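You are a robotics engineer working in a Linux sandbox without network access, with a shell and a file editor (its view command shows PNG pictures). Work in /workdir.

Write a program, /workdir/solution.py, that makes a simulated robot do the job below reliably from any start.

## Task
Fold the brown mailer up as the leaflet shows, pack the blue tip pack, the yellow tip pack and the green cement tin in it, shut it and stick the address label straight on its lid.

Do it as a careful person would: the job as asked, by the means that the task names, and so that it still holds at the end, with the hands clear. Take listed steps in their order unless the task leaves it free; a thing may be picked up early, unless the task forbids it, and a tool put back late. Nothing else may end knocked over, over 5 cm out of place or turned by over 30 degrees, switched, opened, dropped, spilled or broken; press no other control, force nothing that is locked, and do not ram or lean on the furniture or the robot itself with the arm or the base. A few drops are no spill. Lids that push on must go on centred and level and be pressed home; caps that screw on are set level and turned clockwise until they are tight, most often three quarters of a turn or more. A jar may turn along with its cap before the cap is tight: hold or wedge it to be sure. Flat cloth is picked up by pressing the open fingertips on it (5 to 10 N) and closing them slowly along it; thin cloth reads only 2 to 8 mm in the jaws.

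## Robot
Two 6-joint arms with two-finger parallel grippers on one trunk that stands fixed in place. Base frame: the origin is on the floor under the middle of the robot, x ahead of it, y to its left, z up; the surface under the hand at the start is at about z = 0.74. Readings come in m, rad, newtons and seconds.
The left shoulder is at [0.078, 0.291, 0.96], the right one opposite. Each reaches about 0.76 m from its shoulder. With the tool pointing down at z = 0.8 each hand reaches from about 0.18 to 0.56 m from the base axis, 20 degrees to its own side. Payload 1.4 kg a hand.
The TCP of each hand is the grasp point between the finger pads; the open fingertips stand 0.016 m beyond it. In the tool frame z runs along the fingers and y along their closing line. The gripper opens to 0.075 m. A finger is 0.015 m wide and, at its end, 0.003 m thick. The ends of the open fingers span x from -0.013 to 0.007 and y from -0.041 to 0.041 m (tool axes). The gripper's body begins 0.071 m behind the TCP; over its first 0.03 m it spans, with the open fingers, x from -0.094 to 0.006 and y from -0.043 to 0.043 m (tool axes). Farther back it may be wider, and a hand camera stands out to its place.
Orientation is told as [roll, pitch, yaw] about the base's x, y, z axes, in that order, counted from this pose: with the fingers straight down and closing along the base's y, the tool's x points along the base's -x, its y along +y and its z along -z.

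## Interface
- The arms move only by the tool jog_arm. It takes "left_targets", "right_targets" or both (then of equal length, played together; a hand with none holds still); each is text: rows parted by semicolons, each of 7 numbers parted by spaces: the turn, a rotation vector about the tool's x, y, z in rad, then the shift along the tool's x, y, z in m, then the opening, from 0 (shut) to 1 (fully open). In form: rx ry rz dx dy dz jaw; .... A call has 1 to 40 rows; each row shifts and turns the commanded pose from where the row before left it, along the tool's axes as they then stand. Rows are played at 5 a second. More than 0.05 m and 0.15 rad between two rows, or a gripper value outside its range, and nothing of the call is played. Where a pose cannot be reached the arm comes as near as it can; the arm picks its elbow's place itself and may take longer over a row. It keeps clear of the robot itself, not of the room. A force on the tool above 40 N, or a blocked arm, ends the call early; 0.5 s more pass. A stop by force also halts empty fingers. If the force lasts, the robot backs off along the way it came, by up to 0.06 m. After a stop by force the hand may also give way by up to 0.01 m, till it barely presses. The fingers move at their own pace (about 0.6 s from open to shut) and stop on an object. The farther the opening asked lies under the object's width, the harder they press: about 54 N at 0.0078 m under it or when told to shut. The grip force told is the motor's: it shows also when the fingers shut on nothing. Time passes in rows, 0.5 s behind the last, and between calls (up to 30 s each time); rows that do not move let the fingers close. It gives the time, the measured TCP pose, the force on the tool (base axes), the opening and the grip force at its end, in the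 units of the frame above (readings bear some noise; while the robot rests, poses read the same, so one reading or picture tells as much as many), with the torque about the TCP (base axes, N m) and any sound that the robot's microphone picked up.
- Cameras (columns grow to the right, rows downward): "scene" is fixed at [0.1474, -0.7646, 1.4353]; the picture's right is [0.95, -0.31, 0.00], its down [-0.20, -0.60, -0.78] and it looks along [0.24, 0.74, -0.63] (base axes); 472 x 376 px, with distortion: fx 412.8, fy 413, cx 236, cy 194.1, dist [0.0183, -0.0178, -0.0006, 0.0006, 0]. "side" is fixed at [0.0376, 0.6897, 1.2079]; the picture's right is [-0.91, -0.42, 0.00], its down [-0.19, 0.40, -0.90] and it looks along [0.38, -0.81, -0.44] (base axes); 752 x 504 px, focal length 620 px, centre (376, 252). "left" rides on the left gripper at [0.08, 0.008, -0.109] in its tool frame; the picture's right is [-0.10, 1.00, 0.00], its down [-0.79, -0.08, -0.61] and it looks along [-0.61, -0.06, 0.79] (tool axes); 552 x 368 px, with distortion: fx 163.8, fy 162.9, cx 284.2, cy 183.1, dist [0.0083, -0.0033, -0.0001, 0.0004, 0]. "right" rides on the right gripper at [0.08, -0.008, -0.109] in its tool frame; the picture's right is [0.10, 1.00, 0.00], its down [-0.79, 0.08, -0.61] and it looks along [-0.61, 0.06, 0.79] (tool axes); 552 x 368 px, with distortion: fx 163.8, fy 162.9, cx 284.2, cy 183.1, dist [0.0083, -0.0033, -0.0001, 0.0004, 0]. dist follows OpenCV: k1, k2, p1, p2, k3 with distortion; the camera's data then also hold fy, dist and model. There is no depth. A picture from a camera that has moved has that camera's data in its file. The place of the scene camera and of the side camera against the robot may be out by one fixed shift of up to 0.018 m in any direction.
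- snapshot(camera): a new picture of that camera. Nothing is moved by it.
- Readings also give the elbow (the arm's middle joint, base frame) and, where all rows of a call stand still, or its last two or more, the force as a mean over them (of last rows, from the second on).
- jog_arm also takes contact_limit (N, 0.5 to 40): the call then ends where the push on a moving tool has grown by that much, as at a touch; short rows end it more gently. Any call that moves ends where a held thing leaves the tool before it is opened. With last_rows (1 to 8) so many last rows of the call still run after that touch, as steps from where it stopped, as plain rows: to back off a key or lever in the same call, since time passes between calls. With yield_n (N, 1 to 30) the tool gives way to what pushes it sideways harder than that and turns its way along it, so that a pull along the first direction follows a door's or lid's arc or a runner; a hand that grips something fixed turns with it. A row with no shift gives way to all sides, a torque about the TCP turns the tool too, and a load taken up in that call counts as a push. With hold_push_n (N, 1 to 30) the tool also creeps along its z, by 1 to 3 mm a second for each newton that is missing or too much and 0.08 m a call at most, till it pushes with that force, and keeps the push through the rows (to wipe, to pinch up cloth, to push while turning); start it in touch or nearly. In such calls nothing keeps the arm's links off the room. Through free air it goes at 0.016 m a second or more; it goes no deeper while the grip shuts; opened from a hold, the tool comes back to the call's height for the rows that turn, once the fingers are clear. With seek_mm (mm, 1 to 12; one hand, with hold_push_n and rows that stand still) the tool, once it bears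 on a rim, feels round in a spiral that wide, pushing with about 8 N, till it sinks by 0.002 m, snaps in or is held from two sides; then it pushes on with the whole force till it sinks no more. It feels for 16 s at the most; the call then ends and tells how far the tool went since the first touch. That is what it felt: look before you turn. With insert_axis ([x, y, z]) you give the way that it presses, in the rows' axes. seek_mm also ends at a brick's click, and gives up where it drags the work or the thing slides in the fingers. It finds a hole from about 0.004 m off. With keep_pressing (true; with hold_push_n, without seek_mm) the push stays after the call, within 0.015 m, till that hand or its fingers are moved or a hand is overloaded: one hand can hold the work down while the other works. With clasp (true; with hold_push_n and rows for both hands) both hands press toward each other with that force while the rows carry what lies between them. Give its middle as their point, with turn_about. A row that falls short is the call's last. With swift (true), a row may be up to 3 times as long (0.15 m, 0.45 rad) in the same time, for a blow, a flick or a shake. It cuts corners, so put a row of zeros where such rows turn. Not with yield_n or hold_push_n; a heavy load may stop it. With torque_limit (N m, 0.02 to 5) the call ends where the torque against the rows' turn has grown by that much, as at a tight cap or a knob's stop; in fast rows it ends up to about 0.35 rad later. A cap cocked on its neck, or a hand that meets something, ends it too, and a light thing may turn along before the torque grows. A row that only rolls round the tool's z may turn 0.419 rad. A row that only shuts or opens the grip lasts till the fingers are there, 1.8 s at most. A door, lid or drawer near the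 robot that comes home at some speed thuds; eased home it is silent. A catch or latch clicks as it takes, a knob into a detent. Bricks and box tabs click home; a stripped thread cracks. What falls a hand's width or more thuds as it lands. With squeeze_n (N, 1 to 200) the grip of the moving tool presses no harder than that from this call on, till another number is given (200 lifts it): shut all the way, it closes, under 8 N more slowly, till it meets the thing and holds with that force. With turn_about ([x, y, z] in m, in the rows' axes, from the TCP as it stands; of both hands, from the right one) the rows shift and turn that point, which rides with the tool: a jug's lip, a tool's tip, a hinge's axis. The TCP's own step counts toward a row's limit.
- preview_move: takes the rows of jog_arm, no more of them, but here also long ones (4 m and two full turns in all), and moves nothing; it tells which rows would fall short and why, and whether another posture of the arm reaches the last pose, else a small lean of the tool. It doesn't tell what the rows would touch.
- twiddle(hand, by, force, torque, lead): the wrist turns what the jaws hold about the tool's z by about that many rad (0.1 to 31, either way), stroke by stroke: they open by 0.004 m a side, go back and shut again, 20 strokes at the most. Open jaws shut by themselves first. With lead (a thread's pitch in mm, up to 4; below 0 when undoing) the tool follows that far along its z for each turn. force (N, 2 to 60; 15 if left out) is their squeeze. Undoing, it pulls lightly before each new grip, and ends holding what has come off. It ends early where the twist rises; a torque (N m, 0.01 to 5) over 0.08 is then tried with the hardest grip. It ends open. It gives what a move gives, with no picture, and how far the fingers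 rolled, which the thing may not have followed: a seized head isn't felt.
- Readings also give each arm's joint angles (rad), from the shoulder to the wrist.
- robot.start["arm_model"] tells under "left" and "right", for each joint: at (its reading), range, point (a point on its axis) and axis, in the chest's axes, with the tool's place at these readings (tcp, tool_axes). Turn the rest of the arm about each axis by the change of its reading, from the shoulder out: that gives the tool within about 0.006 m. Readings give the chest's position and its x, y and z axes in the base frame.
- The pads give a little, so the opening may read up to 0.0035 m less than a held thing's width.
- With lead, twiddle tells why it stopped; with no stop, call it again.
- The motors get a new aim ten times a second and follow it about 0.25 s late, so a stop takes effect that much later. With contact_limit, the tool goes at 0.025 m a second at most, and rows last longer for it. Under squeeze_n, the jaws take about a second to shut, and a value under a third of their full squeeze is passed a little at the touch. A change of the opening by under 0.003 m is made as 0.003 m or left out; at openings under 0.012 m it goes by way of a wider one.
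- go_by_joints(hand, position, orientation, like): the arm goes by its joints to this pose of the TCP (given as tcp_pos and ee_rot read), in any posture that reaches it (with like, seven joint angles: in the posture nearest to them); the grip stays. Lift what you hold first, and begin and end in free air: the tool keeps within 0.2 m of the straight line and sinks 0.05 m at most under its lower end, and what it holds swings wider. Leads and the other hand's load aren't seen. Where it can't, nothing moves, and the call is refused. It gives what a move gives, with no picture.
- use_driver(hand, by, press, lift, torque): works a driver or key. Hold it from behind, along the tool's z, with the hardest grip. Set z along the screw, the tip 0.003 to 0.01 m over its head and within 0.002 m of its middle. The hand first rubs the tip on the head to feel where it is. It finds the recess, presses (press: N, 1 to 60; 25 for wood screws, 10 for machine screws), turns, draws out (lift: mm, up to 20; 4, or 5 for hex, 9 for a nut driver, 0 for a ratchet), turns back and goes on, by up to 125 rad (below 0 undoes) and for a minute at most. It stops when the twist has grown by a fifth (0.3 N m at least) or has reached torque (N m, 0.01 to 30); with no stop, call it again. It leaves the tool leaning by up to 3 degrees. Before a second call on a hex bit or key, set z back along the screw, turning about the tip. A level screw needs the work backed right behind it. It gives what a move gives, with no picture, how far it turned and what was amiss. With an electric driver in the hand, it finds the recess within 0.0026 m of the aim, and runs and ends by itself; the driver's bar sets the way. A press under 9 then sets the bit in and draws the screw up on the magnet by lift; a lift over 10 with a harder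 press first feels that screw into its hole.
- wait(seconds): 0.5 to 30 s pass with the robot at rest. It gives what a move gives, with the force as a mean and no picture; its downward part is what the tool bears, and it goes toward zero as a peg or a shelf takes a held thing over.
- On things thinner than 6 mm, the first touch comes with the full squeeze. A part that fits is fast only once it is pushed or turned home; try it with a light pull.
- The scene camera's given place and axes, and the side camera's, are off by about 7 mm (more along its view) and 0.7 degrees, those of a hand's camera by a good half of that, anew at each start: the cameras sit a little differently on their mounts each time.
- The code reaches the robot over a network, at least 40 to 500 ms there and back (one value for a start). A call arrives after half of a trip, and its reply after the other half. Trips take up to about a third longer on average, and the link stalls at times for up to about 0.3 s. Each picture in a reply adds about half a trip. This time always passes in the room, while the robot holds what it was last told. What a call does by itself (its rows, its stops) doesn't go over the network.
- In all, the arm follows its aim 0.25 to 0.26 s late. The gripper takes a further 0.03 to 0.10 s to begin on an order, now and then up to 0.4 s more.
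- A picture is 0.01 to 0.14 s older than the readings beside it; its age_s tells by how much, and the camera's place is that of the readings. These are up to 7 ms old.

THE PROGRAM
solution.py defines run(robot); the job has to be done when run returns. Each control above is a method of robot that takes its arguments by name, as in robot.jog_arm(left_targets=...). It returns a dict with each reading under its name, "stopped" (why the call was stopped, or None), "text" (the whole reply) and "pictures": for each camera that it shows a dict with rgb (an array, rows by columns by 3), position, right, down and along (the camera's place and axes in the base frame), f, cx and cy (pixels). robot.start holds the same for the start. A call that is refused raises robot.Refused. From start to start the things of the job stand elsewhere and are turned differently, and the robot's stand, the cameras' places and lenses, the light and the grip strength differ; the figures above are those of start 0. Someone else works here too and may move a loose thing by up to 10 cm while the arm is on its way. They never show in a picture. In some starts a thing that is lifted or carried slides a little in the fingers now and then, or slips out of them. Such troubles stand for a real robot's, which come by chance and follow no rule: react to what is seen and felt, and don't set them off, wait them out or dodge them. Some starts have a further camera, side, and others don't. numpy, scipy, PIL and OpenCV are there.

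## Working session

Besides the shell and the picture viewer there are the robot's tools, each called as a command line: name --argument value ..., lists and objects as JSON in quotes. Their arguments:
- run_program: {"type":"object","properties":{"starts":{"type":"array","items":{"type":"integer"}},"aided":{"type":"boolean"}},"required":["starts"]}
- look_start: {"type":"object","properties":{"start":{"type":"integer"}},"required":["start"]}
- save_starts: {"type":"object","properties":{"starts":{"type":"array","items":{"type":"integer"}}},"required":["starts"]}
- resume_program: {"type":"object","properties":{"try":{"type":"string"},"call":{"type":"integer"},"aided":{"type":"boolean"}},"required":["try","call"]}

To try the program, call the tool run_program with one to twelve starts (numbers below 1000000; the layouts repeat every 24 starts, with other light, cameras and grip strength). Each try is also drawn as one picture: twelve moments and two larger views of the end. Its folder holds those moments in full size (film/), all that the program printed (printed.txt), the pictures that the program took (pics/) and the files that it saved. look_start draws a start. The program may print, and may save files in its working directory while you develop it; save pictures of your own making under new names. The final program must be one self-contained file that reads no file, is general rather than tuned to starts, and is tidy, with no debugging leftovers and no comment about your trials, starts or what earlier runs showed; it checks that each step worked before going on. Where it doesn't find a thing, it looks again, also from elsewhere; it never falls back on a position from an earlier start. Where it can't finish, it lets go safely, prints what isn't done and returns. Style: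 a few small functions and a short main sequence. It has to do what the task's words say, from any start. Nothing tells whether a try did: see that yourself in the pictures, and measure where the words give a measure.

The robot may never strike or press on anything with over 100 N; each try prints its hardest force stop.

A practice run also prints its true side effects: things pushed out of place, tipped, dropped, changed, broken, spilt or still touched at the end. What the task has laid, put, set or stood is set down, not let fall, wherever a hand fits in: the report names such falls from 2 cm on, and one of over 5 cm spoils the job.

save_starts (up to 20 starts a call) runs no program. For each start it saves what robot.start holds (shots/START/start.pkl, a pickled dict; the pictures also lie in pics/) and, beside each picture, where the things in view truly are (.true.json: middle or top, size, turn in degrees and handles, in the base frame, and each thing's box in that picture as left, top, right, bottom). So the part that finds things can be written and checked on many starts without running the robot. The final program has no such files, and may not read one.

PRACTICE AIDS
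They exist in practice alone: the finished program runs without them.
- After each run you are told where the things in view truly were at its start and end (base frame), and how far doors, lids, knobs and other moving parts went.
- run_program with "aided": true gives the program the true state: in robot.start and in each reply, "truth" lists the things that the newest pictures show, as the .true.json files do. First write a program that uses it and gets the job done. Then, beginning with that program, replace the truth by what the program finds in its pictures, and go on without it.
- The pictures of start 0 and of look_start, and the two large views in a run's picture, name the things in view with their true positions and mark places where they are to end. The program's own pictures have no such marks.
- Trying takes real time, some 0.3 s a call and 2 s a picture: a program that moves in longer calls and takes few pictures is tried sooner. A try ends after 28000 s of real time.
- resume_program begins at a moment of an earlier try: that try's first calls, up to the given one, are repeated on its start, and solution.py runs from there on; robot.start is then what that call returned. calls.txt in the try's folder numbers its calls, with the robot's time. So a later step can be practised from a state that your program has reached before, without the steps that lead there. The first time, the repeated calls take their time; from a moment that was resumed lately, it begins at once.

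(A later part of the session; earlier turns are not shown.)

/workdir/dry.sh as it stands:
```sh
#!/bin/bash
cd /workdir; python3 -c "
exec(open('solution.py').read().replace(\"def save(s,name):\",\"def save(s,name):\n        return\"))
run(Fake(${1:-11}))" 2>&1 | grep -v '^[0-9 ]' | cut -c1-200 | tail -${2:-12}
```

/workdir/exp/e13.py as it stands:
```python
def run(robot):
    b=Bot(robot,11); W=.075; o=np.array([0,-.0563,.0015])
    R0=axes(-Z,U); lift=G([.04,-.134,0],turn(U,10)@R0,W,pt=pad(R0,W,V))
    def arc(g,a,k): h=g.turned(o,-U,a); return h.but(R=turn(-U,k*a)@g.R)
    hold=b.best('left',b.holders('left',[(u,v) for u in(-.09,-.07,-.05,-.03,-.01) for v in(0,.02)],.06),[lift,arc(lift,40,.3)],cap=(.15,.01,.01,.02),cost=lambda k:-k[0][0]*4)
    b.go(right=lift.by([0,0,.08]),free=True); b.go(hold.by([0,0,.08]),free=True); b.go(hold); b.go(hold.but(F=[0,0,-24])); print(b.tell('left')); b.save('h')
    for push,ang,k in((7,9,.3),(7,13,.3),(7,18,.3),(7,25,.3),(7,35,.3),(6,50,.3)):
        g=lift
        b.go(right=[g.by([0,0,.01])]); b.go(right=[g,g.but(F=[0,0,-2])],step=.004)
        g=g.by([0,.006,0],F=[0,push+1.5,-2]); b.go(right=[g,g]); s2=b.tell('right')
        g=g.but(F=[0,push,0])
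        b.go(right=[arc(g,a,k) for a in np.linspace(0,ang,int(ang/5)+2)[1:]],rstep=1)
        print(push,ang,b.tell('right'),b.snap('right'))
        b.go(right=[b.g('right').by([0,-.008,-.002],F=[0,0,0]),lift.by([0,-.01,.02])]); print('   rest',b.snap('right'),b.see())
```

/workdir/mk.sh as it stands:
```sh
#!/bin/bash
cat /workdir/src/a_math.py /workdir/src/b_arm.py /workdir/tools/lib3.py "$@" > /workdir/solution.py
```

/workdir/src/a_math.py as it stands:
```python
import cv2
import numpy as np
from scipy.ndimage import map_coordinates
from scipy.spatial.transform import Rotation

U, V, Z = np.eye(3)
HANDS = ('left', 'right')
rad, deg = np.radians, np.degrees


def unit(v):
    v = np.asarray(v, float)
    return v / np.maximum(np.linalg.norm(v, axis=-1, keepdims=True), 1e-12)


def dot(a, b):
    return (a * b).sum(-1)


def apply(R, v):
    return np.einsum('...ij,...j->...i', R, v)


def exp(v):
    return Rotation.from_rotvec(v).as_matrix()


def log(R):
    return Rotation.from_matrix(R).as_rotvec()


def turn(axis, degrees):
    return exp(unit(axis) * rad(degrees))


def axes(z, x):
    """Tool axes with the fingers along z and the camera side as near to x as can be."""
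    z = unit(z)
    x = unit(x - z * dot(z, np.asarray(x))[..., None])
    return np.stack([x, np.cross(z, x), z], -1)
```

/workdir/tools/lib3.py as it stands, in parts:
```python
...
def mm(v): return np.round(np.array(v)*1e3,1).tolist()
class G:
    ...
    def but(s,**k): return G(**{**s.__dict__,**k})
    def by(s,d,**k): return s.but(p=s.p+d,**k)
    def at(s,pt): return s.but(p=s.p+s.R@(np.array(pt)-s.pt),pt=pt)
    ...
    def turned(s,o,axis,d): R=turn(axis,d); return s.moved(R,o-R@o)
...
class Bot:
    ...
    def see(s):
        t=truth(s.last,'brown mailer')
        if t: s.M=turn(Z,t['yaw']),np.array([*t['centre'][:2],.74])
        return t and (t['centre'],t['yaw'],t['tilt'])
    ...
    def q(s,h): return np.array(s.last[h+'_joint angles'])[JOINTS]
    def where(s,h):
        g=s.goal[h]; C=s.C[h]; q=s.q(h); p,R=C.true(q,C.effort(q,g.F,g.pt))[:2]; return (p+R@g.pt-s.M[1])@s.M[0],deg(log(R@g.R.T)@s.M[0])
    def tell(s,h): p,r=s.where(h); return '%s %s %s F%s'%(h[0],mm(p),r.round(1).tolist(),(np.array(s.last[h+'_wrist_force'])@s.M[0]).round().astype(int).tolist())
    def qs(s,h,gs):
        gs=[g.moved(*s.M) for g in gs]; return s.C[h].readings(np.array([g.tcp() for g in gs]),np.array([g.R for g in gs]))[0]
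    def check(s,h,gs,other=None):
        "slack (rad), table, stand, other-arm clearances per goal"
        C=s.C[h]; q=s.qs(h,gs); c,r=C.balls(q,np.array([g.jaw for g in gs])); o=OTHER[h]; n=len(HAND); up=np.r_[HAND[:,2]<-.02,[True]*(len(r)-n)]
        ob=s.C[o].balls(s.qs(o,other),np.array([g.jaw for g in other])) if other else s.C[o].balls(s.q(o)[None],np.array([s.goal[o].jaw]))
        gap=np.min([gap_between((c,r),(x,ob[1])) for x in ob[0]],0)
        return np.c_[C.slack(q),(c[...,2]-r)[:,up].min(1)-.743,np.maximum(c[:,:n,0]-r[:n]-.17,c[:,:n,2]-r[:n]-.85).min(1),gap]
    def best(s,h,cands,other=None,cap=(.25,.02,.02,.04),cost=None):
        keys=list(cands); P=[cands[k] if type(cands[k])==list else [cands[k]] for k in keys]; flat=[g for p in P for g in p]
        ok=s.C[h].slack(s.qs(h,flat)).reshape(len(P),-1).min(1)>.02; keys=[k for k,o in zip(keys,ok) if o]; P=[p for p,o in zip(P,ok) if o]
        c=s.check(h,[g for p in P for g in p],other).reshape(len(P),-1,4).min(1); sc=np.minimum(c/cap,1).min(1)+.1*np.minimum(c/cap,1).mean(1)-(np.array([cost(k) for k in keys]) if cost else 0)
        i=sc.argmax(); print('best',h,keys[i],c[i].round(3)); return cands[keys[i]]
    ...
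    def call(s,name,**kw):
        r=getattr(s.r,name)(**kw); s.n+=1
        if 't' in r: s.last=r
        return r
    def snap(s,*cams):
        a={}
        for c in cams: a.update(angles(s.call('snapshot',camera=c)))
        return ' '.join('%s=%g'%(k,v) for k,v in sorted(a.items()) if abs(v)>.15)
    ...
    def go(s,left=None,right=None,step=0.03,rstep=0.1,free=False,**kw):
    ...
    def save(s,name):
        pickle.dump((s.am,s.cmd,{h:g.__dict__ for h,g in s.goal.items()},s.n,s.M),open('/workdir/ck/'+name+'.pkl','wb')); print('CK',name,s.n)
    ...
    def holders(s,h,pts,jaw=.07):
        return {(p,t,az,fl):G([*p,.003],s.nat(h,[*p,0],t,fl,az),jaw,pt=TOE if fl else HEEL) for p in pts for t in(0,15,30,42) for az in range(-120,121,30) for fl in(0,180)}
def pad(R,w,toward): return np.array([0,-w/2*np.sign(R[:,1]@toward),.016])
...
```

```bash
cd /workdir && sed -i 's/\[lift,arc(lift,40,.3)\],cap/[lift,arc(lift,40,.3),lift.by([0,-.02,.04])],cap/; s/b.go(right=lift.by(\[0,0,.08\]),free=True); b.go(hold.by(\[0,0,.08\]),free=True); b.go(hold);/b.go(right=lift.by([.08,0,.08]),free=True); b.go(hold.by([0,0,.08]),free=True); b.go(hold); b.go(right=[lift.by([.08,0,.03]),lift.by([0,0,.02])]);/' exp/e13.py && ./mk.sh exp/e13.py && ./dry.sh
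```

```text
best left ((-0.01, 0.02), 30, -90, 180) [0.523 0.012 0.24  0.023]
l [-526.0, -186.3, 201.7] [25.8, 15.4, -50.2] F[-1, 0, 1]
```

run_program --starts '[11]' --aided true

```text
start 11: the program ran to its end; ended at 46 s after 39 calls; force stops 0; side effects: parcel is still touched; picture: runs/025_start11/film.png
truly, at the start (base frame, m): brown mailer middle [0.421, -0.001, 0.741], turned -98.0 degrees; blue tip pack middle [0.369, 0.274, 0.749], turned -116.0 degrees; brown mailer inside top [0.425, -0.001, 0.743], turned -98.0 degrees; yellow tip pack middle [0.551, 0.285, 0.749], turned 166.0 degrees; green cement tin middle [0.632, 0.184, 0.748], turned 66.0 degrees; address label middle [0.54, -0.367, 0.815], turned -99.0 degrees; brown mailer right front ear middle [0.313, -0.107, 0.741], turned to -0.0 degrees (shut 90.0, open 0.0); brown mailer right outer wall middle [0.402, -0.135, 0.741], turned to -0.0 degrees (shut 90.0, open 0.0); brown mailer right wall top middle [0.396, -0.174, 0.741], turned to 0.0 degrees (shut 90.0, open 0.0); brown mailer right inner wall middle [0.391, -0.213, 0.741], turned to 0.0 degrees (shut 90.0, open 0.0); brown mailer front wall middle [0.329, 0.012, 0.741], turned to -0.0 degrees (shut 90.0, open 0.0); brown mailer right back ear middle [0.495, -0.133, 0.741], turned to 0.0 degrees (shut 90.0, open 0.0); brown mailer back wall middle [0.513, -0.014, 0.741], turned to -0.0 degrees (shut 90.0, open 0.0); brown mailer left front ear middle [0.347, 0.131, 0.741], turned to -0.0 degrees (shut 90.0, open 0.0); brown mailer right lid wing middle [0.587, -0.139, 0.741], turned to 0.0 degrees (shut 90.0, open 0.0); brown mailer left outer wall middle [0.439, 0.133, 0.741], turned to -0.0 degrees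 (shut 90.0, open 0.0)
truly, at the end (base frame, m): brown mailer middle [0.434, 0.003, 0.741], turned -94.0 degrees; blue tip pack middle [0.369, 0.274, 0.749], turned -116.0 degrees; brown mailer inside top [0.438, 0.003, 0.743], turned -94.0 degrees; yellow tip pack middle [0.551, 0.285, 0.749], turned 166.0 degrees; green cement tin middle [0.632, 0.184, 0.748], turned 66.0 degrees; address label middle [0.54, -0.367, 0.815], turned -99.0 degrees; brown mailer front wall middle [0.342, 0.009, 0.742], turned to 0.0 degrees (shut 90.0, open 0.0); brown mailer back wall middle [0.527, -0.003, 0.742], turned to 0.0 degrees (shut 90.0, open 0.0); brown mailer right front ear middle [0.334, -0.11, 0.742], turned to 0.0 degrees (shut 90.0, open 0.0); brown mailer left outer wall middle [0.443, 0.138, 0.742], turned to 0.0 degrees (shut 90.0, open 0.0); brown mailer left back ear middle [0.534, 0.117, 0.742], turned to 0.1 degrees (shut 90.0, open 0.0); brown mailer right outer wall middle [0.425, -0.132, 0.742], turned to 0.1 degrees (shut 90.0, open 0.0); brown mailer right back ear middle [0.517, -0.123, 0.742], turned to 0.0 degrees (shut 90.0, open 0.0); brown mailer left front ear middle [0.351, 0.129, 0.742], turned to 0.0 degrees (shut 90.0, open 0.0); brown mailer left wall top middle [0.446, 0.178, 0.742], turned to 0.0 degrees (shut 90.0, open 0.0); brown mailer lid middle [0.618, -0.009, 0.742], turned to -0.0 degrees (shut 90.0, open 0.0)
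truly, parts that move: brown mailer right front ear turns from 90 (shut) to 0 (open) degrees: -0 at the start, -0 to -0 on the way, 0 at the end; brown mailer right outer wall turns from 90 (shut) to 0 (open) degrees: -0 at the start, -0 to 0.1 on the way, 0.1 at the end; brown mailer right wall top turns from 90 (shut) to 0 (open) degrees: 0 at the start, 0 to 0 on the way, 0 at the end; brown mailer right inner wall turns from 90 (shut) to 0 (open) degrees: 0 at the start, 0 to 0 on the way, 0 at the end; brown mailer front wall turns from 90 (shut) to 0 (open) degrees: -0 at the start, -0 to 15.3 on the way, 0 at the end; brown mailer right back ear turns from 90 (shut) to 0 (open) degrees: 0 at the start, 0 to 0 on the way, 0 at the end; brown mailer back wall turns from 90 (shut) to 0 (open) degrees: -0 at the start, -0 to -0 on the way, 0 at the end; brown mailer left front ear turns from 90 (shut) to 0 (open) degrees: -0 at the start, -0 to -0 on the way, 0 at the end
best left ((-0.01, 0.02), 30, -90, 180) [0.523 0.012 0.24  0.023]
l [-8.1, 19.1, 4.0] [-0.0, -0.1, -0.1] F[1, 5, 23]
CK h 5
7 9 r [42.2, -121.6, 7.8] [1.3, -0.3, -0.0] F[6, -10, -2] fw=5.8
   rest fw=0.4 ([0.426, 0.001, 0.741], -96.0, 0)
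7 13 r [41.4, -122.3, 13.1] [0.9, -0.1, -0.1] F[3, -7, -2] fw=9.6
   rest  ([0.43, 0.002, 0.741], -95.0, 0)
7 18 r [41.9, -123.7, 14.2] [0.1, -0.5, 0.1] F[8, -10, -1] fw=11.3
   rest  ([0.433, 0.003, 0.741], -94.0, 0)
7 25 r [41.1, -124.7, 20.1] [-0.6, -0.1, -0.0] F[2, -9, -1] fw=15.3
   rest  ([0.434, 0.003, 0.741], -94.0, 0)
7 35 r [29.7, -79.6, 36.6] [6.9, 2.7, 0.1] F[3, -3, 1] 
NOTE right hand out of reach, approached as far as the arm can: row 4 (row 4: the arm would meet the other arm; short by 0.013 m and 0.087 rad)
```

```bash
cd /workdir && cat > exp/e14.py <<'EOF'
def ratchet(p,n,sA,W=.075,h=.015,lean=25,push=7):
    "p: edge point for finger A; n: push direction; sA: +1 if A is the tool's +y finger"
    R0=axes(-Z,n); y=R0[:,1]*sA; t=np.cross(Z,n)
    A=np.array([.006,sA*(W/2+.0015),.016]); B=A*[1,-1,1]
    def pose(lead,dz,l):  # A leads B by lead, A is dz higher than B
        R=turn(-t,l)@R0; R=turn(np.cross(y,Z),deg(np.arcsin(dz/(W+.003))))@R
        return turn(np.cross(y,n),deg(np.arcsin(lead/(W+.003))))@R
    g=G(p-n*.007+[0,0,.0005],pose(.008,0,3),W,pt=A)
    out=dict(above=g.by([0,0,.02]),down=[g,g.but(F=[0,0,-3])])
    g=g.by(n*.007,F=n*(push+1)-Z*2); out['push']=[g,g]
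    F=n*push+Z*2.5
    out['lift']=[g.by(Z*h*.5,R=pose(.008,h*.3,8),F=F*[1,1,.5]),g.by(Z*h,R=pose(.008,h-.007,lean),F=F)]
    out['yaw']=[g.by(Z*h,R=pose(-.007,h-.007,lean),F=F)]
    gb=out['yaw'][0].at(B).but(F=n*4+Z*2.5)
    out['level']=[gb,gb.but(R=pose(-.007,0,lean)),gb.but(R=pose(0,0,lean)).at([.006,0,.016])]
    return out
def run(robot):
    b=Bot(robot,11); o=np.array([0,-.0563,.0015])
    def arc(g,a,k): h=g.turned(o,-U,a); return h.but(R=turn(-U,k*a)@g.R)
    for sA in(1,-1):
      for u in (-.06,-.03,0,.03,.06,.09):
        r=ratchet(np.array([u,-.1275,0]),V,sA); P=[r['above']]+r['push']+r['lift']+r['yaw']+r['level']
        print('c',sA,u,b.check('right',P)[:,:3].min(0),b.check('left',P)[:,:3].min(0),b.qs('right',P)[[0,-1],5])
EOF
./mk.sh exp/e14.py && ./dry.sh 11 20
```

```text
c 1 -0.06 [ 0.0883  0.0186 -0.0053] [-0.4536  0.0186 -0.0053] [-1.9569 -1.7657]
c 1 -0.03 [ 0.0698  0.0186 -0.0095] [-0.3543  0.0187 -0.0095] [-1.9745 -1.7772]
c 1 0 [ 0.0486  0.0186 -0.0137] [-0.2727  0.0187 -0.0137] [-1.9947 -1.7905]
c 1 0.03 [ 0.0241  0.0186 -0.014 ] [-0.2052  0.0187 -0.014 ] [-2.018 -1.806]
c 1 0.06 [-0.0044  0.0186 -0.0151] [-0.149   0.0187 -0.0151] [-2.0453 -1.8243]
c 1 0.09 [-0.0381  0.0186 -0.0193] [-0.1017  0.0186 -0.0193] [-2.0776 -1.846 ]
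c -1 -0.06 [ 0.1606  0.0187 -0.014 ] [-0.3379  0.0186 -0.014 ] [-1.7931 -1.7988]
c -1 -0.03 [ 0.1421  0.0187 -0.0175] [-0.2765  0.0186 -0.0176] [-1.817  -1.8157]
c -1 0 [ 0.12    0.0187 -0.0217] [-0.2235  0.0186 -0.0217] [-1.8451 -1.8358]
c -1 0.03 [ 0.0929  0.0187 -0.0259] [-0.1776  0.0186 -0.0259] [-1.8784 -1.8599]
c -1 0.06 [ 0.0593  0.0187 -0.03  ] [-0.1375  0.0186 -0.0301] [-1.9184 -1.8894]
c -1 0.09 [ 0.0164  0.0187 -0.0342] [-0.1024  0.0186 -0.0342] [-1.9671 -1.9264]
```

```bash
cd /workdir && python3 - <<'EOF'
s=open('exp/e14.py').read()
s=s[:s.index('def run')]
open('exp/ratchet.py','w').write(s)
open('exp/e14.py','w').write('''
def run(robot):
    b=Bot(robot,11); o=np.array([0,-.0563,.0015])
    def arc(g,a,k): h=g.turned(o,-U,a); return h.but(R=turn(-U,k*a)@g.R)
    r=ratchet(np.array([-.02,-.1275,0]),V,1,lean=19); P=[r['above']]+r['push']+r['lift']+r['yaw']+r['level']
    print('c',b.check('right',P)[:,:3].min(0),mm(r['level'][-1].p))
    hold=b.best('left',b.holders('left',[(u,v) for u in(-.13,-.11,-.09,-.07,-.05,-.03,-.01) for v in(0,.02)],.06),P,cap=(.15,.01,.01,.02),cost=lambda k:-k[0][0]*4)
    b.go(right=r['above'].by([.06,.02,.06]),free=True); b.go(hold.by([-.03,0,.06]),free=True); b.go([hold.by([0,0,.01]),hold]); b.go(right=[r['above'].by([.06,0,0]),r['above']]); b.go(hold.but(F=[0,0,-24])); print(b.tell('left')); b.save('h')
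    for k in('down','push','lift','yaw','level'):
        b.go(right=r[k],step=.005); print('>',k,b.tell('right'),b.snap('right') if k not in('down','push') else '',b.see())
    b.snap('side'); b.save('u')
''')
EOF
./mk.sh exp/ratchet.py exp/e14.py && ./dry.sh 11 20 | head -3
```

```text
Traceback (most recent call last):
AssertionError: ('IK', 'right', array([ 0.302 , -0.0247,  0.8205]), array([ 1.0478,  0.4711,  1.8285,  0.7932,  1.5753, -2.081 ]))
c [0.063  0.0259 0.0019] [-58.3, -120.5, 7.5]
```

```bash
cd /workdir && python3 - <<'EOF'
s=open('exp/e14.py').read()
s=s.replace("b.go(right=r['above'].by([.06,.02,.06]),free=True); b.go(hold.by([-.03,0,.06]),free=True); b.go([hold.by([0,0,.01]),hold]); b.go(right=[r['above'].by([.06,0,0]),r['above']]);","b.go(right=r['above'].by([0,0,.05]),free=True); b.go(right=r['above']); b.go(hold.by([-.03,0,.06]),free=True); b.go([hold.by([0,0,.01]),hold]);")
open('exp/e14.py','w').write(s)
EOF
./mk.sh exp/ratchet.py exp/e14.py && ./dry.sh 11 20 | head -3
```

```text
c [0.063  0.0259 0.0019] [-58.3, -120.5, 7.5]
best left ((-0.01, 0), 30, -90, 180) [0.597 0.012 0.221 0.039]
l [-526.0, -186.3, 201.7] [25.9, 15.1, -49.0] F[-1, 0, 1]
```

run_program --starts '[11]' --aided true

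```text
start 11: the program ran to its end; ended at 22 s after 14 calls; force stops 0; side effects: parcel is still touched; picture: runs/026_start11/film.png
truly, at the start (base frame, m): brown mailer middle [0.421, -0.001, 0.741], turned -98.0 degrees; blue tip pack middle [0.369, 0.274, 0.749], turned -116.0 degrees; brown mailer inside top [0.425, -0.001, 0.743], turned -98.0 degrees; yellow tip pack middle [0.551, 0.285, 0.749], turned 166.0 degrees; green cement tin middle [0.632, 0.184, 0.748], turned 66.0 degrees; address label middle [0.54, -0.367, 0.815], turned -99.0 degrees; brown mailer right front ear middle [0.313, -0.107, 0.741], turned to -0.0 degrees (shut 90.0, open 0.0); brown mailer right outer wall middle [0.402, -0.135, 0.741], turned to -0.0 degrees (shut 90.0, open 0.0); brown mailer right wall top middle [0.396, -0.174, 0.741], turned to 0.0 degrees (shut 90.0, open 0.0); brown mailer right inner wall middle [0.391, -0.213, 0.741], turned to 0.0 degrees (shut 90.0, open 0.0); brown mailer front wall middle [0.329, 0.012, 0.741], turned to -0.0 degrees (shut 90.0, open 0.0); brown mailer right back ear middle [0.495, -0.133, 0.741], turned to 0.0 degrees (shut 90.0, open 0.0); brown mailer back wall middle [0.513, -0.014, 0.741], turned to -0.0 degrees (shut 90.0, open 0.0); brown mailer left front ear middle [0.347, 0.131, 0.741], turned to -0.0 degrees (shut 90.0, open 0.0); brown mailer right lid wing middle [0.587, -0.139, 0.741], turned to 0.0 degrees (shut 90.0, open 0.0); brown mailer left outer wall middle [0.439, 0.133, 0.741], turned to -0.0 degrees (shut 90.0, open 0.0)
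truly, at the end (base frame, m): brown mailer middle [0.421, -0.001, 0.741], turned -98.0 degrees; blue tip pack middle [0.369, 0.274, 0.749], turned -116.0 degrees; brown mailer inside top [0.425, -0.001, 0.743], turned -98.0 degrees; yellow tip pack middle [0.551, 0.285, 0.749], turned 166.0 degrees; green cement tin middle [0.632, 0.184, 0.748], turned 66.0 degrees; address label middle [0.54, -0.367, 0.815], turned -99.0 degrees; brown mailer left front ear middle [0.347, 0.131, 0.742], turned to 0.0 degrees (shut 90.0, open 0.0); brown mailer front wall middle [0.329, 0.012, 0.742], turned to 0.1 degrees (shut 90.0, open 0.0); brown mailer back wall middle [0.513, -0.014, 0.741], turned to 0.0 degrees (shut 90.0, open 0.0); brown mailer left outer wall middle [0.44, 0.133, 0.742], turned to 0.0 degrees (shut 90.0, open 0.0); brown mailer left back ear middle [0.528, 0.105, 0.742], turned to 0.0 degrees (shut 90.0, open 0.0); brown mailer right outer wall middle [0.402, -0.135, 0.741], turned to 0.0 degrees (shut 90.0, open 0.0); brown mailer left wall top middle [0.445, 0.172, 0.742], turned to -0.0 degrees (shut 90.0, open 0.0); brown mailer right back ear middle [0.495, -0.133, 0.742], turned to 0.0 degrees (shut 90.0, open 0.0); brown mailer right front ear middle [0.313, -0.107, 0.742], turned to 0.0 degrees (shut 90.0, open 0.0); brown mailer lid middle [0.603, -0.027, 0.741], turned to -0.0 degrees (shut 90.0, open 0.0)
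truly, parts that move: brown mailer right front ear turns from 90 (shut) to 0 (open) degrees: -0 at the start, -0 to -0 on the way, 0 at the end; brown mailer right outer wall turns from 90 (shut) to 0 (open) degrees: -0 at the start, -0 to -0 on the way, 0 at the end; brown mailer right wall top turns from 90 (shut) to 0 (open) degrees: 0 at the start, 0 to 0 on the way, 0 at the end; brown mailer right inner wall turns from 90 (shut) to 0 (open) degrees: 0 at the start, 0 to 0 on the way, 0 at the end; brown mailer front wall turns from 90 (shut) to 0 (open) degrees: -0 at the start, -0 to 0.3 on the way, 0.1 at the end; brown mailer right back ear turns from 90 (shut) to 0 (open) degrees: 0 at the start, 0 to 0 on the way, 0 at the end; brown mailer back wall turns from 90 (shut) to 0 (open) degrees: -0 at the start, -0 to -0 on the way, 0 at the end; brown mailer left front ear turns from 90 (shut) to 0 (open) degrees: -0 at the start, -0 to -0 on the way, 0 at the end
c [0.063  0.0259 0.0019] [-58.3, -120.5, 7.5]
best left ((-0.01, 0), 30, -90, 180) [0.597 0.012 0.221 0.039]
l [-8.7, -0.5, 4.0] [-0.1, -0.0, -0.0] F[0, -4, 24]
CK h 5
> down r [-19.3, -136.4, -0.2] [-0.3, 0.2, -0.1] F[0, 0, 6]  ([0.421, -0.001, 0.741], -98.0, 0)
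> push r [-18.2, -128.9, 0.6] [0.4, -0.6, 0.3] F[2, -9, 3]  ([0.421, -0.001, 0.741], -98.0, 0)
> lift r [-22.3, -94.0, 41.0] [7.7, 0.7, -0.8] F[0, 0, 2]  ([0.421, -0.001, 0.741], -98.0, 0)
> yaw r [-22.2, -93.4, 40.7] [7.7, 0.2, 0.5] F[-4, 0, -2]  ([0.421, -0.001, 0.741], -98.0, 0)
> level r [-62.3, -97.7, 25.9] [5.4, 1.8, -1.5] F[-4, 1, -1]  ([0.421, -0.001, 0.741], -98.0, 0)
CK u 14
```

```bash
cd /workdir && cat > exp/e15.py <<'EOF'
def run(robot):
    b=Bot(robot,11,'h'); W=.075; n=V; t=-U
    for u,lean,yaw,roll,push in((-.03,0,6,0,6),(-.03,4,6,0,6),(-.03,8,6,0,6),(-.03,-4,6,0,6),(-.03,4,6,0,3.5),(-.03,4,20,0,6),(-.03,8,20,0,6),(-.03,0,20,0,6)):
        R=turn(Z,yaw)@turn(U,lean)@axes(-Z,V); A=np.array([.006,W/2+(0 if yaw<0 else .003),.016])
        g=G([u,-.136,.012*np.sin(rad(max(lean,0)))],R,W,pt=A)
        b.go(right=g.by([0,0,.012])); b.go(right=[g,g.but(F=[0,0,-3])],step=.004); z=b.where('right')[0][2]
        g=g.by([0,.008,0],F=[0,push+1,-2]); b.go(right=[g,g],step=.004); p=b.where('right')[0]
        g=g.but(F=[0,push,0]); b.go(right=[g,g.by([0,0,.011])],step=.003); q=b.where('right')[0]
        print(u,lean,yaw,push,mm([z]),mm(p[1:]),mm(q[1:]),b.snap('right') if q[1]<-.12 else 'slip')
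        b.go(right=b.g('right').by([0,-.01,.002],F=[0,0,0]))
EOF
./mk.sh exp/ratchet.py exp/e15.py && ./dry.sh 11 20 | head -3
```

```text
Traceback (most recent call last):
AssertionError: ('IK', 'right', array([0.2898, 0.0477, 0.7532]), array([ 1.1716,  0.7563,  1.6547,  0.6678,  1.5885, -2.1224]))
-0.03 0 6 6 [196.2] [-102.9, 196.6] [-102.3, 196.3] slip
```

resume_program --try "runs/026_start11" --call 5 --aided true

```text
start 11: the program ran to its end; ended at 36 s after 18 calls; force stops 0; side effects: parcel is still touched; parcel front is still touched; picture: runs/027_start11/film.png
truly, at the start (base frame, m): brown mailer middle [0.421, -0.001, 0.741], turned -98.0 degrees; blue tip pack middle [0.369, 0.274, 0.749], turned -116.0 degrees; brown mailer inside top [0.425, -0.001, 0.743], turned -98.0 degrees; yellow tip pack middle [0.551, 0.285, 0.749], turned 166.0 degrees; green cement tin middle [0.632, 0.184, 0.748], turned 66.0 degrees; address label middle [0.54, -0.367, 0.815], turned -99.0 degrees; brown mailer right front ear middle [0.313, -0.107, 0.741], turned to -0.0 degrees (shut 90.0, open 0.0); brown mailer right outer wall middle [0.402, -0.135, 0.741], turned to -0.0 degrees (shut 90.0, open 0.0); brown mailer right wall top middle [0.396, -0.174, 0.741], turned to 0.0 degrees (shut 90.0, open 0.0); brown mailer right inner wall middle [0.391, -0.213, 0.741], turned to 0.0 degrees (shut 90.0, open 0.0); brown mailer front wall middle [0.329, 0.012, 0.741], turned to -0.0 degrees (shut 90.0, open 0.0); brown mailer right back ear middle [0.495, -0.133, 0.741], turned to 0.0 degrees (shut 90.0, open 0.0); brown mailer back wall middle [0.513, -0.014, 0.741], turned to -0.0 degrees (shut 90.0, open 0.0); brown mailer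 left front ear middle [0.347, 0.131, 0.741], turned to -0.0 degrees (shut 90.0, open 0.0); brown mailer right lid wing middle [0.587, -0.139, 0.741], turned to 0.0 degrees (shut 90.0, open 0.0); brown mailer left outer wall middle [0.439, 0.133, 0.741], turned to -0.0 degrees (shut 90.0, open 0.0)
truly, at the end (base frame, m): brown mailer middle [0.427, 0.004, 0.741], turned -98.0 degrees; blue tip pack middle [0.369, 0.274, 0.749], turned -116.0 degrees; brown mailer inside top [0.431, 0.003, 0.743], turned -98.0 degrees; yellow tip pack middle [0.551, 0.285, 0.749], turned 166.0 degrees; green cement tin middle [0.632, 0.184, 0.748], turned 66.0 degrees; address label middle [0.54, -0.367, 0.815], turned -99.0 degrees; brown mailer left front ear middle [0.354, 0.136, 0.742], turned to 0.0 degrees (shut 90.0, open 0.0); brown mailer front wall middle [0.336, 0.018, 0.741], turned to -0.0 degrees (shut 90.0, open 0.0); brown mailer back wall middle [0.52, -0.01, 0.742], turned to 0.0 degrees (shut 90.0, open 0.0); brown mailer left outer wall middle [0.447, 0.138, 0.742], turned to 0.0 degrees (shut 90.0, open 0.0); brown mailer left back ear middle [0.536, 0.109, 0.742], turned to 0.1 degrees (shut 90.0, open 0.0); brown mailer right outer wall middle [0.408, -0.13, 0.742], turned to 0.1 degrees (shut 90.0, open 0.0); brown mailer left wall top middle [0.453, 0.177, 0.742], turned to -0.0 degrees (shut 90.0, open 0.0); brown mailer right back ear middle [0.501, -0.128, 0.742], turned to 0.0 degrees (shut 90.0, open 0.0); brown mailer right front ear middle [0.319, -0.102, 0.742], turned to 0.0 degrees (shut 90.0, open 0.0); brown mailer lid middle [0.61, -0.023, 0.742], turned to -0.0 degrees (shut 90.0, open 0.0)
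truly, parts that move: brown mailer right front ear turns from 90 (shut) to 0 (open) degrees: -0 at the start, -0 to -0 on the way, 0 at the end; brown mailer right outer wall turns from 90 (shut) to 0 (open) degrees: -0 at the start, -0 to 0.1 on the way, 0.1 at the end; brown mailer right wall top turns from 90 (shut) to 0 (open) degrees: 0 at the start, 0 to 0 on the way, 0 at the end; brown mailer right inner wall turns from 90 (shut) to 0 (open) degrees: 0 at the start, 0 to 0 on the way, 0 at the end; brown mailer front wall turns from 90 (shut) to 0 (open) degrees: -0 at the start, -0 to -0 on the way, -0 at the end; brown mailer right back ear turns from 90 (shut) to 0 (open) degrees: 0 at the start, 0 to 0 on the way, 0 at the end; brown mailer back wall turns from 90 (shut) to 0 (open) degrees: -0 at the start, -0 to -0 on the way, 0 at the end; brown mailer left front ear turns from 90 (shut) to 0 (open) degrees: -0 at the start, -0 to -0 on the way, 0 at the end
-0.03 0 6 6 [-0.4] [-106.2, 4.9] [-94.8, 18.7] slip
-0.03 4 6 6 [-0.3] [-93.4, 9.9] [-95.5, 20.5] slip
-0.03 8 6 6 [0.6] [-96.0, 8.1] [-96.9, 22.2] slip
NOTE right hand out of reach, approached as far as the arm can: row 2 (row 2: the arm would meet the other arm; short by 0.003 m and 0.017 rad)
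```

```bash
cd /workdir && cat > exp/e16.py <<'EOF'
def run(robot):
    b=Bot(robot,11); W=.04; o=np.array([0,-.0563,.0015]); R0=axes(-Z,U)
    pose=lambda yaw,tw,lean: turn(Z,yaw)@turn(V,tw)@turn(U,lean)@R0
    c1=pad(R0,W,V)+[-.006,0,0]; c2=c1+[.012,0,0]
    lift=G([.04,-.134,.0005],pose(-5,0,12),W,pt=c1); F=np.array([0,7,2.])
    up=lift.by([0,.007,.011],F=F)
    tw=up.but(R=pose(-5,32,14)); yw=tw.but(R=pose(35,32,20)); ln=yw.but(R=pose(35,32,35)); fin=ln.at(c2).but(R=pose(0,0,35))
    P=[lift,lift.by([0,-.01,.03]),up,tw,yw,ln,fin]; print('c',b.check('right',P)[:,:3].min(0))
    hold=b.best('left',b.holders('left',[(u,v) for u in(-.09,-.07,-.05,-.03,-.01) for v in(0,.02)],.06),P,cap=(.15,.01,.01,.025),cost=lambda k:-k[0][0]*4)
    b.go(right=lift.by([0,0,.06]),free=True); b.go(right=lift.by([0,0,.015])); b.go(hold.by([-.03,0,.06]),free=True); b.go([hold.by([0,0,.01]),hold]); b.go(hold.but(F=[0,0,-26])); b.save('h')
    def T(k,s=True): print('>',k,b.tell('right'),b.snap('right') if s else '')
    b.go(right=[lift,lift.but(F=[0,0,-2])],step=.004); g=lift.by([0,.006,0],F=[0,8,-2]); b.go(right=[g,g]); T('push',0)
    b.go(right=[g.but(F=[0,7,0]),up],step=.003); T('up')
    b.go(right=tw); T('twist'); b.go(right=yw); T('yaw'); b.go(right=ln); T('lean'); b.go(right=fin); T('fin'); b.snap('side'); print(b.see()); b.save('u')
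EOF
./mk.sh exp/e16.py && ./dry.sh 11 20 | head -3
```

```text
c [0.3971 0.0286 0.0247]
best left ((-0.01, 0), 15, -90, 180) [0.661 0.03  0.199 0.027]
> push r [117.7, -88.8, 197.5] [-7.6, 7.0, -77.9] F[0, 0, 1] 
```

run_program --starts '[11]' --aided true

```text
start 11: the program ran to its end; ended at 27 s after 18 calls; force stops 0; side effects: parcel is still touched; picture: runs/028_start11/film.png
truly, at the start (base frame, m): brown mailer middle [0.421, -0.001, 0.741], turned -98.0 degrees; blue tip pack middle [0.369, 0.274, 0.749], turned -116.0 degrees; brown mailer inside top [0.425, -0.001, 0.743], turned -98.0 degrees; yellow tip pack middle [0.551, 0.285, 0.749], turned 166.0 degrees; green cement tin middle [0.632, 0.184, 0.748], turned 66.0 degrees; address label middle [0.54, -0.367, 0.815], turned -99.0 degrees; brown mailer right front ear middle [0.313, -0.107, 0.741], turned to -0.0 degrees (shut 90.0, open 0.0); brown mailer right outer wall middle [0.402, -0.135, 0.741], turned to -0.0 degrees (shut 90.0, open 0.0); brown mailer right wall top middle [0.396, -0.174, 0.741], turned to 0.0 degrees (shut 90.0, open 0.0); brown mailer right inner wall middle [0.391, -0.213, 0.741], turned to 0.0 degrees (shut 90.0, open 0.0); brown mailer front wall middle [0.329, 0.012, 0.741], turned to -0.0 degrees (shut 90.0, open 0.0); brown mailer right back ear middle [0.495, -0.133, 0.741], turned to 0.0 degrees (shut 90.0, open 0.0); brown mailer back wall middle [0.513, -0.014, 0.741], turned to -0.0 degrees (shut 90.0, open 0.0); brown mailer left front ear middle [0.347, 0.131, 0.741], turned to -0.0 degrees (shut 90.0, open 0.0); brown mailer right lid wing middle [0.587, -0.139, 0.741], turned to 0.0 degrees (shut 90.0, open 0.0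); brown mailer left outer wall middle [0.439, 0.133, 0.741], turned to -0.0 degrees (shut 90.0, open 0.0)
truly, at the end (base frame, m): brown mailer middle [0.421, -0.001, 0.741], turned -98.0 degrees; blue tip pack middle [0.369, 0.274, 0.749], turned -116.0 degrees; brown mailer inside top [0.425, -0.002, 0.743], turned -98.0 degrees; yellow tip pack middle [0.551, 0.285, 0.749], turned 166.0 degrees; green cement tin middle [0.632, 0.184, 0.748], turned 66.0 degrees; address label middle [0.54, -0.367, 0.815], turned -99.0 degrees; brown mailer front wall middle [0.329, 0.012, 0.742], turned to 0.0 degrees (shut 90.0, open 0.0); brown mailer right front ear middle [0.313, -0.107, 0.742], turned to 0.0 degrees (shut 90.0, open 0.0); brown mailer back wall middle [0.513, -0.014, 0.741], turned to 0.0 degrees (shut 90.0, open 0.0); brown mailer left outer wall middle [0.44, 0.133, 0.741], turned to 0.0 degrees (shut 90.0, open 0.0); brown mailer right outer wall middle [0.402, -0.135, 0.741], turned to 0.0 degrees (shut 90.0, open 0.0); brown mailer left front ear middle [0.347, 0.131, 0.742], turned to 0.0 degrees (shut 90.0, open 0.0); brown mailer left back ear middle [0.528, 0.105, 0.742], turned to 0.0 degrees (shut 90.0, open 0.0); brown mailer right back ear middle [0.495, -0.133, 0.742], turned to 0.0 degrees (shut 90.0, open 0.0); brown mailer left wall top middle [0.445, 0.172, 0.741], turned to -0.0 degrees (shut 90.0, open 0.0); brown mailer right wall top middle [0.397, -0.174, 0.741], turned to -0.0 degrees (shut 90.0, open 0.0)
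truly, parts that move: brown mailer right front ear turns from 90 (shut) to 0 (open) degrees: -0 at the start, -0 to -0 on the way, 0 at the end; brown mailer right outer wall turns from 90 (shut) to 0 (open) degrees: -0 at the start, -0 to -0 on the way, 0 at the end; brown mailer right wall top turns from 90 (shut) to 0 (open) degrees: 0 at the start, 0 to 0 on the way, -0 at the end; brown mailer right inner wall turns from 90 (shut) to 0 (open) degrees: 0 at the start, 0 to 0 on the way, 0 at the end; brown mailer front wall turns from 90 (shut) to 0 (open) degrees: -0 at the start, -0 to 8.4 on the way, 0 at the end; brown mailer right back ear turns from 90 (shut) to 0 (open) degrees: 0 at the start, 0 to 0 on the way, 0 at the end; brown mailer back wall turns from 90 (shut) to 0 (open) degrees: -0 at the start, -0 to -0 on the way, 0 at the end; brown mailer left front ear turns from 90 (shut) to 0 (open) degrees: -0 at the start, -0 to -0 on the way, 0 at the end
c [0.3971 0.0286 0.0247]
best left ((-0.01, 0), 15, -90, 180) [0.661 0.03  0.199 0.027]
CK h 5
> push r [40.7, -127.9, -0.1] [0.5, -0.1, 0.2] F[3, -10, 1] 
> up r [40.3, -126.9, 11.1] [-0.2, -0.2, 0.3] F[-1, -7, -3] fw=8.4
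> twist r [24.6, -80.9, 37.6] [9.2, 3.9, -4.4] F[-3, 1, 2] 
> yaw r [20.4, -74.5, 37.8] [10.9, 4.6, -3.3] F[0, -3, 3] 
> lean r [25.7, -80.1, 44.3] [9.7, 4.7, -5.1] F[-1, 1, 5] 
> fin r [44.9, -91.3, 26.3] [7.4, 0.7, -1.5] F[7, -1, 2] 
([0.421, -0.001, 0.741], -98.0, 0)
CK u 18
```

```bash
cd /workdir && cat > exp/e17.py <<'EOF'
def run(robot):
    b=Bot(robot,11); W=.04; o=np.array([.095,0,.0015]); R0=axes(-Z,-V); n=-U
    R=turn(V,12)@R0; c=pad(R0,W,n)
    lift=G([.153,-.087,.0005],R,W,pt=c)
    def arc(g,a,k=.7): h=g.turned(o,-V,a); return h.but(R=turn(-V,k*a)@g.R)
    P=[lift,lift.by([.01,0,.03]),arc(lift,30),arc(lift,60)]; print('c',b.check('right',P)[:,:3].min(0))
    hold=b.best('left',b.holders('left',[(u,-.08) for u in(-.07,-.04,-.01)],.06),P,cap=(.15,.01,.01,.025),cost=lambda k:-k[0][0])
    b.go(right=lift.by([0,0,.06]),free=True); b.go(right=lift.by([0,0,.015])); b.go(hold.by([-.03,0,.06]),free=True); b.go([hold.by([0,0,.01]),hold]); b.go(hold.but(F=[0,0,-26])); b.save('h')
    for ang in(15,25,35,50,65):
        b.go(right=lift.by([.002,0,.008])); b.go(right=[lift,lift.but(F=[0,0,-2])],step=.004); out=''
        for f in ((2,4,7) if ang==15 else (7,)):
            g=lift.by([-.006,0,0],F=[-f,0,-2]); b.go(right=[g,g]); out+=str(mm(b.where('right')[0]))
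        g=g.but(F=[-6,0,0]); b.go(right=[g]+[arc(g.but(F=[-6,0,min(2,a/10)]),a) for a in np.linspace(0,ang,int(ang/4)+2)[1:]],rstep=1)
        print(ang,out,b.tell('right'),b.snap('right'))
        b.go(right=[b.g('right').by([.008,0,-.002],F=[0,0,0]),lift.by([.012,0,.02])]); print('   rest',b.snap('right'),b.see())
EOF
./mk.sh exp/e17.py && ./dry.sh 11 20 | head -3
```

```text
c [0.2603 0.0355 0.0368]
best left ((-0.07, -0.08), 15, -90, 180) [0.707 0.03  0.129 0.031]
```

run_program --starts '[11]' --aided true

```text
start 11: the program ran to its end; ended at 57 s after 42 calls; force stops 0; side effects: parcel is still touched; parcel front is still touched; parcel right front ear is still touched; picture: runs/029_start11/film.png
truly, at the start (base frame, m): brown mailer middle [0.421, -0.001, 0.741], turned -98.0 degrees; blue tip pack middle [0.369, 0.274, 0.749], turned -116.0 degrees; brown mailer inside top [0.425, -0.001, 0.743], turned -98.0 degrees; yellow tip pack middle [0.551, 0.285, 0.749], turned 166.0 degrees; green cement tin middle [0.632, 0.184, 0.748], turned 66.0 degrees; address label middle [0.54, -0.367, 0.815], turned -99.0 degrees; brown mailer right front ear middle [0.313, -0.107, 0.741], turned to -0.0 degrees (shut 90.0, open 0.0); brown mailer right outer wall middle [0.402, -0.135, 0.741], turned to -0.0 degrees (shut 90.0, open 0.0); brown mailer right wall top middle [0.396, -0.174, 0.741], turned to 0.0 degrees (shut 90.0, open 0.0); brown mailer right inner wall middle [0.391, -0.213, 0.741], turned to 0.0 degrees (shut 90.0, open 0.0); brown mailer front wall middle [0.329, 0.012, 0.741], turned to -0.0 degrees (shut 90.0, open 0.0); brown mailer right back ear middle [0.495, -0.133, 0.741], turned to 0.0 degrees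 (shut 90.0, open 0.0); brown mailer back wall middle [0.513, -0.014, 0.741], turned to -0.0 degrees (shut 90.0, open 0.0); brown mailer left front ear middle [0.347, 0.131, 0.741], turned to -0.0 degrees (shut 90.0, open 0.0); brown mailer right lid wing middle [0.587, -0.139, 0.741], turned to 0.0 degrees (shut 90.0, open 0.0); brown mailer left outer wall middle [0.439, 0.133, 0.741], turned to -0.0 degrees (shut 90.0, open 0.0)
truly, at the end (base frame, m): brown mailer middle [0.421, -0.001, 0.742], turned -98.0 degrees; blue tip pack middle [0.369, 0.274, 0.749], turned -116.0 degrees; brown mailer inside top [0.425, -0.001, 0.743], turned -98.0 degrees; yellow tip pack middle [0.551, 0.285, 0.749], turned 166.0 degrees; green cement tin middle [0.632, 0.184, 0.748], turned 66.0 degrees; address label middle [0.54, -0.367, 0.815], turned -99.0 degrees; brown mailer right front ear middle [0.314, -0.101, 0.757], turned to 38.9 degrees (shut 90.0, open 0.0); brown mailer left front ear middle [0.347, 0.131, 0.742], turned to 0.0 degrees (shut 90.0, open 0.0); brown mailer front wall middle [0.329, 0.012, 0.741], turned to 0.0 degrees (shut 90.0, open 0.0); brown mailer right outer wall middle [0.402, -0.134, 0.742], turned to 0.0 degrees (shut 90.0, open 0.0); brown mailer right wall top middle [0.396, -0.174, 0.742], turned to -0.0 degrees (shut 90.0, open 0.0); brown mailer left outer wall middle [0.44, 0.133, 0.742], turned to 0.0 degrees (shut 90.0, open 0.0); brown mailer right inner wall middle [0.391, -0.213, 0.742], turned to -0.0 degrees (shut 90.0, open 0.0); brown mailer left wall top middle [0.445, 0.172, 0.742], turned to -0.0 degrees (shut 90.0, open 0.0); brown mailer left inner wall middle [0.451, 0.211, 0.742], turned to -0.0 degrees (shut 90.0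, open 0.0); brown mailer left back ear middle [0.528, 0.105, 0.742], turned to 0.0 degrees (shut 90.0, open 0.0)
truly, parts that move: brown mailer right front ear turns from 90 (shut) to 0 (open) degrees: -0 at the start, -0 to 112.4 on the way, 38.9 at the end; brown mailer right outer wall turns from 90 (shut) to 0 (open) degrees: -0 at the start, -0 to -0 on the way, 0 at the end; brown mailer right wall top turns from 90 (shut) to 0 (open) degrees: 0 at the start, 0 to 0 on the way, -0 at the end; brown mailer right inner wall turns from 90 (shut) to 0 (open) degrees: 0 at the start, 0 to 0 on the way, -0 at the end; brown mailer front wall turns from 90 (shut) to 0 (open) degrees: -0 at the start, -0 to -0 on the way, 0 at the end; brown mailer right back ear turns from 90 (shut) to 0 (open) degrees: 0 at the start, 0 to 0 on the way, 0 at the end; brown mailer back wall turns from 90 (shut) to 0 (open) degrees: -0 at the start, -0 to -0 on the way, -0 at the end; brown mailer left front ear turns from 90 (shut) to 0 (open) degrees: -0 at the start, -0 to -0 on the way, 0 at the end
c [0.2603 0.0355 0.0368]
best left ((-0.07, -0.08), 15, -90, 180) [0.707 0.03  0.129 0.031]
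CK h 5
15 [147.5, -87.1, 0.4][147.3, -86.6, 0.3][147.5, -87.0, 0.2] r [145.7, -87.3, 14.0] [-0.0, 0.3, -0.0] F[7, -1, 0] rfe=15.5
   rest rfe=0.2 ([0.421, -0.001, 0.742], -98.0, 0)
25 [147.0, -85.9, 0.4] r [141.6, -86.2, 24.3] [0.3, 0.3, 0.1] F[8, -3, 2] rfe=28
   rest rfe=8.6 ([0.421, -0.001, 0.742], -98.0, 0)
35 [144.9, -85.4, 0.7] r [130.9, -85.9, 33.7] [0.6, 1.7, -0.3] F[8, -2, 4] rfe=50.9
   rest rfe=22.5 ([0.421, -0.001, 0.742], -98.0, 0)
50 [142.1, -84.4, 2.0] r [95.9, -79.9, 27.2] [2.5, 7.8, -0.9] F[3, -2, 0] rfe=100.8
   rest rfe=39.3 ([0.421, -0.001, 0.742], -98.0, 0)
65 [111.9, -75.0, 8.6] r [90.3, -78.0, 27.1] [3.3, 7.8, -1.3] F[7, -4, 2] rfe=112.4
   rest rfe=38.9 ([0.421, -0.001, 0.742], -98.0, 0)
```

```bash
cd /workdir
cat > exp/e18.py <<'EOF'
def run(robot):
    b=Bot(robot,11,'h'); W=.04; o=np.array([.095,0,.0015]); R0=axes(-Z,-V); n=-U
    R=turn(V,12)@R0; c=pad(R0,W,n)
    lift=G([.153,-.087,.0005],R,W,pt=c)
    def arc(g,a,k=.7): h=g.turned(o,-V,a); return h.but(R=turn(-V,k*a)@g.R)
    b.go(right=[lift,lift.but(F=[0,0,-2])],step=.004); g=lift.by([-.006,0,0],F=[-6,0,-2]); b.go(right=[g,g])
    g=g.but(F=[-6,0,0]); b.go(right=[g]+[arc(g.but(F=[-6,0,min(1,a/10)]),a) for a in np.linspace(0,36,10)[1:]],rstep=1); print(b.snap('right'))
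    b.go(right=[b.g('right').by([.006,0,0],F=[0,0,0]),b.g('right').by([.03,0,.03],F=[0,0,0])]); print('   rest',b.snap('right'))
    P=lambda a,r=.038,lean=15: G(o+[r*np.cos(rad(a))+.004*np.sin(rad(a)),-.087,r*np.sin(rad(a))-.002*np.cos(rad(a))],turn(V,lean)@R0,0)
    b.go(right=[P(0,.075).by([0,0,.03]),P(0,.075).by([0,0,.005])])
    path=[P(0,.055).by([0,0,.006]),P(30,.05),P(50,.045)]
    for ang in(70,90,110,130,150,165):
        b.go(right=path+[P(a) for a in np.linspace(50,ang,int((ang-50)/10)+1)[1:]],step=.01); s=b.snap('right'); t=b.tell('right')
        path=[P(a,.04) for a in np.linspace(ang,max(30,ang-90),6)[1:]]; b.go(right=path+[P(max(10,ang-110),.065)]); s1=b.snap('right'); b.call('wait',seconds=8)
        print(ang,t,s,'rest',s1,'later',b.snap('right')); path=[P(max(20,ang-100),.05),P(50,.04)]
    b.save('e')
EOF
./mk.sh exp/e18.py && ./dry.sh 11 20 | head -3
```

```text
(no output)
```

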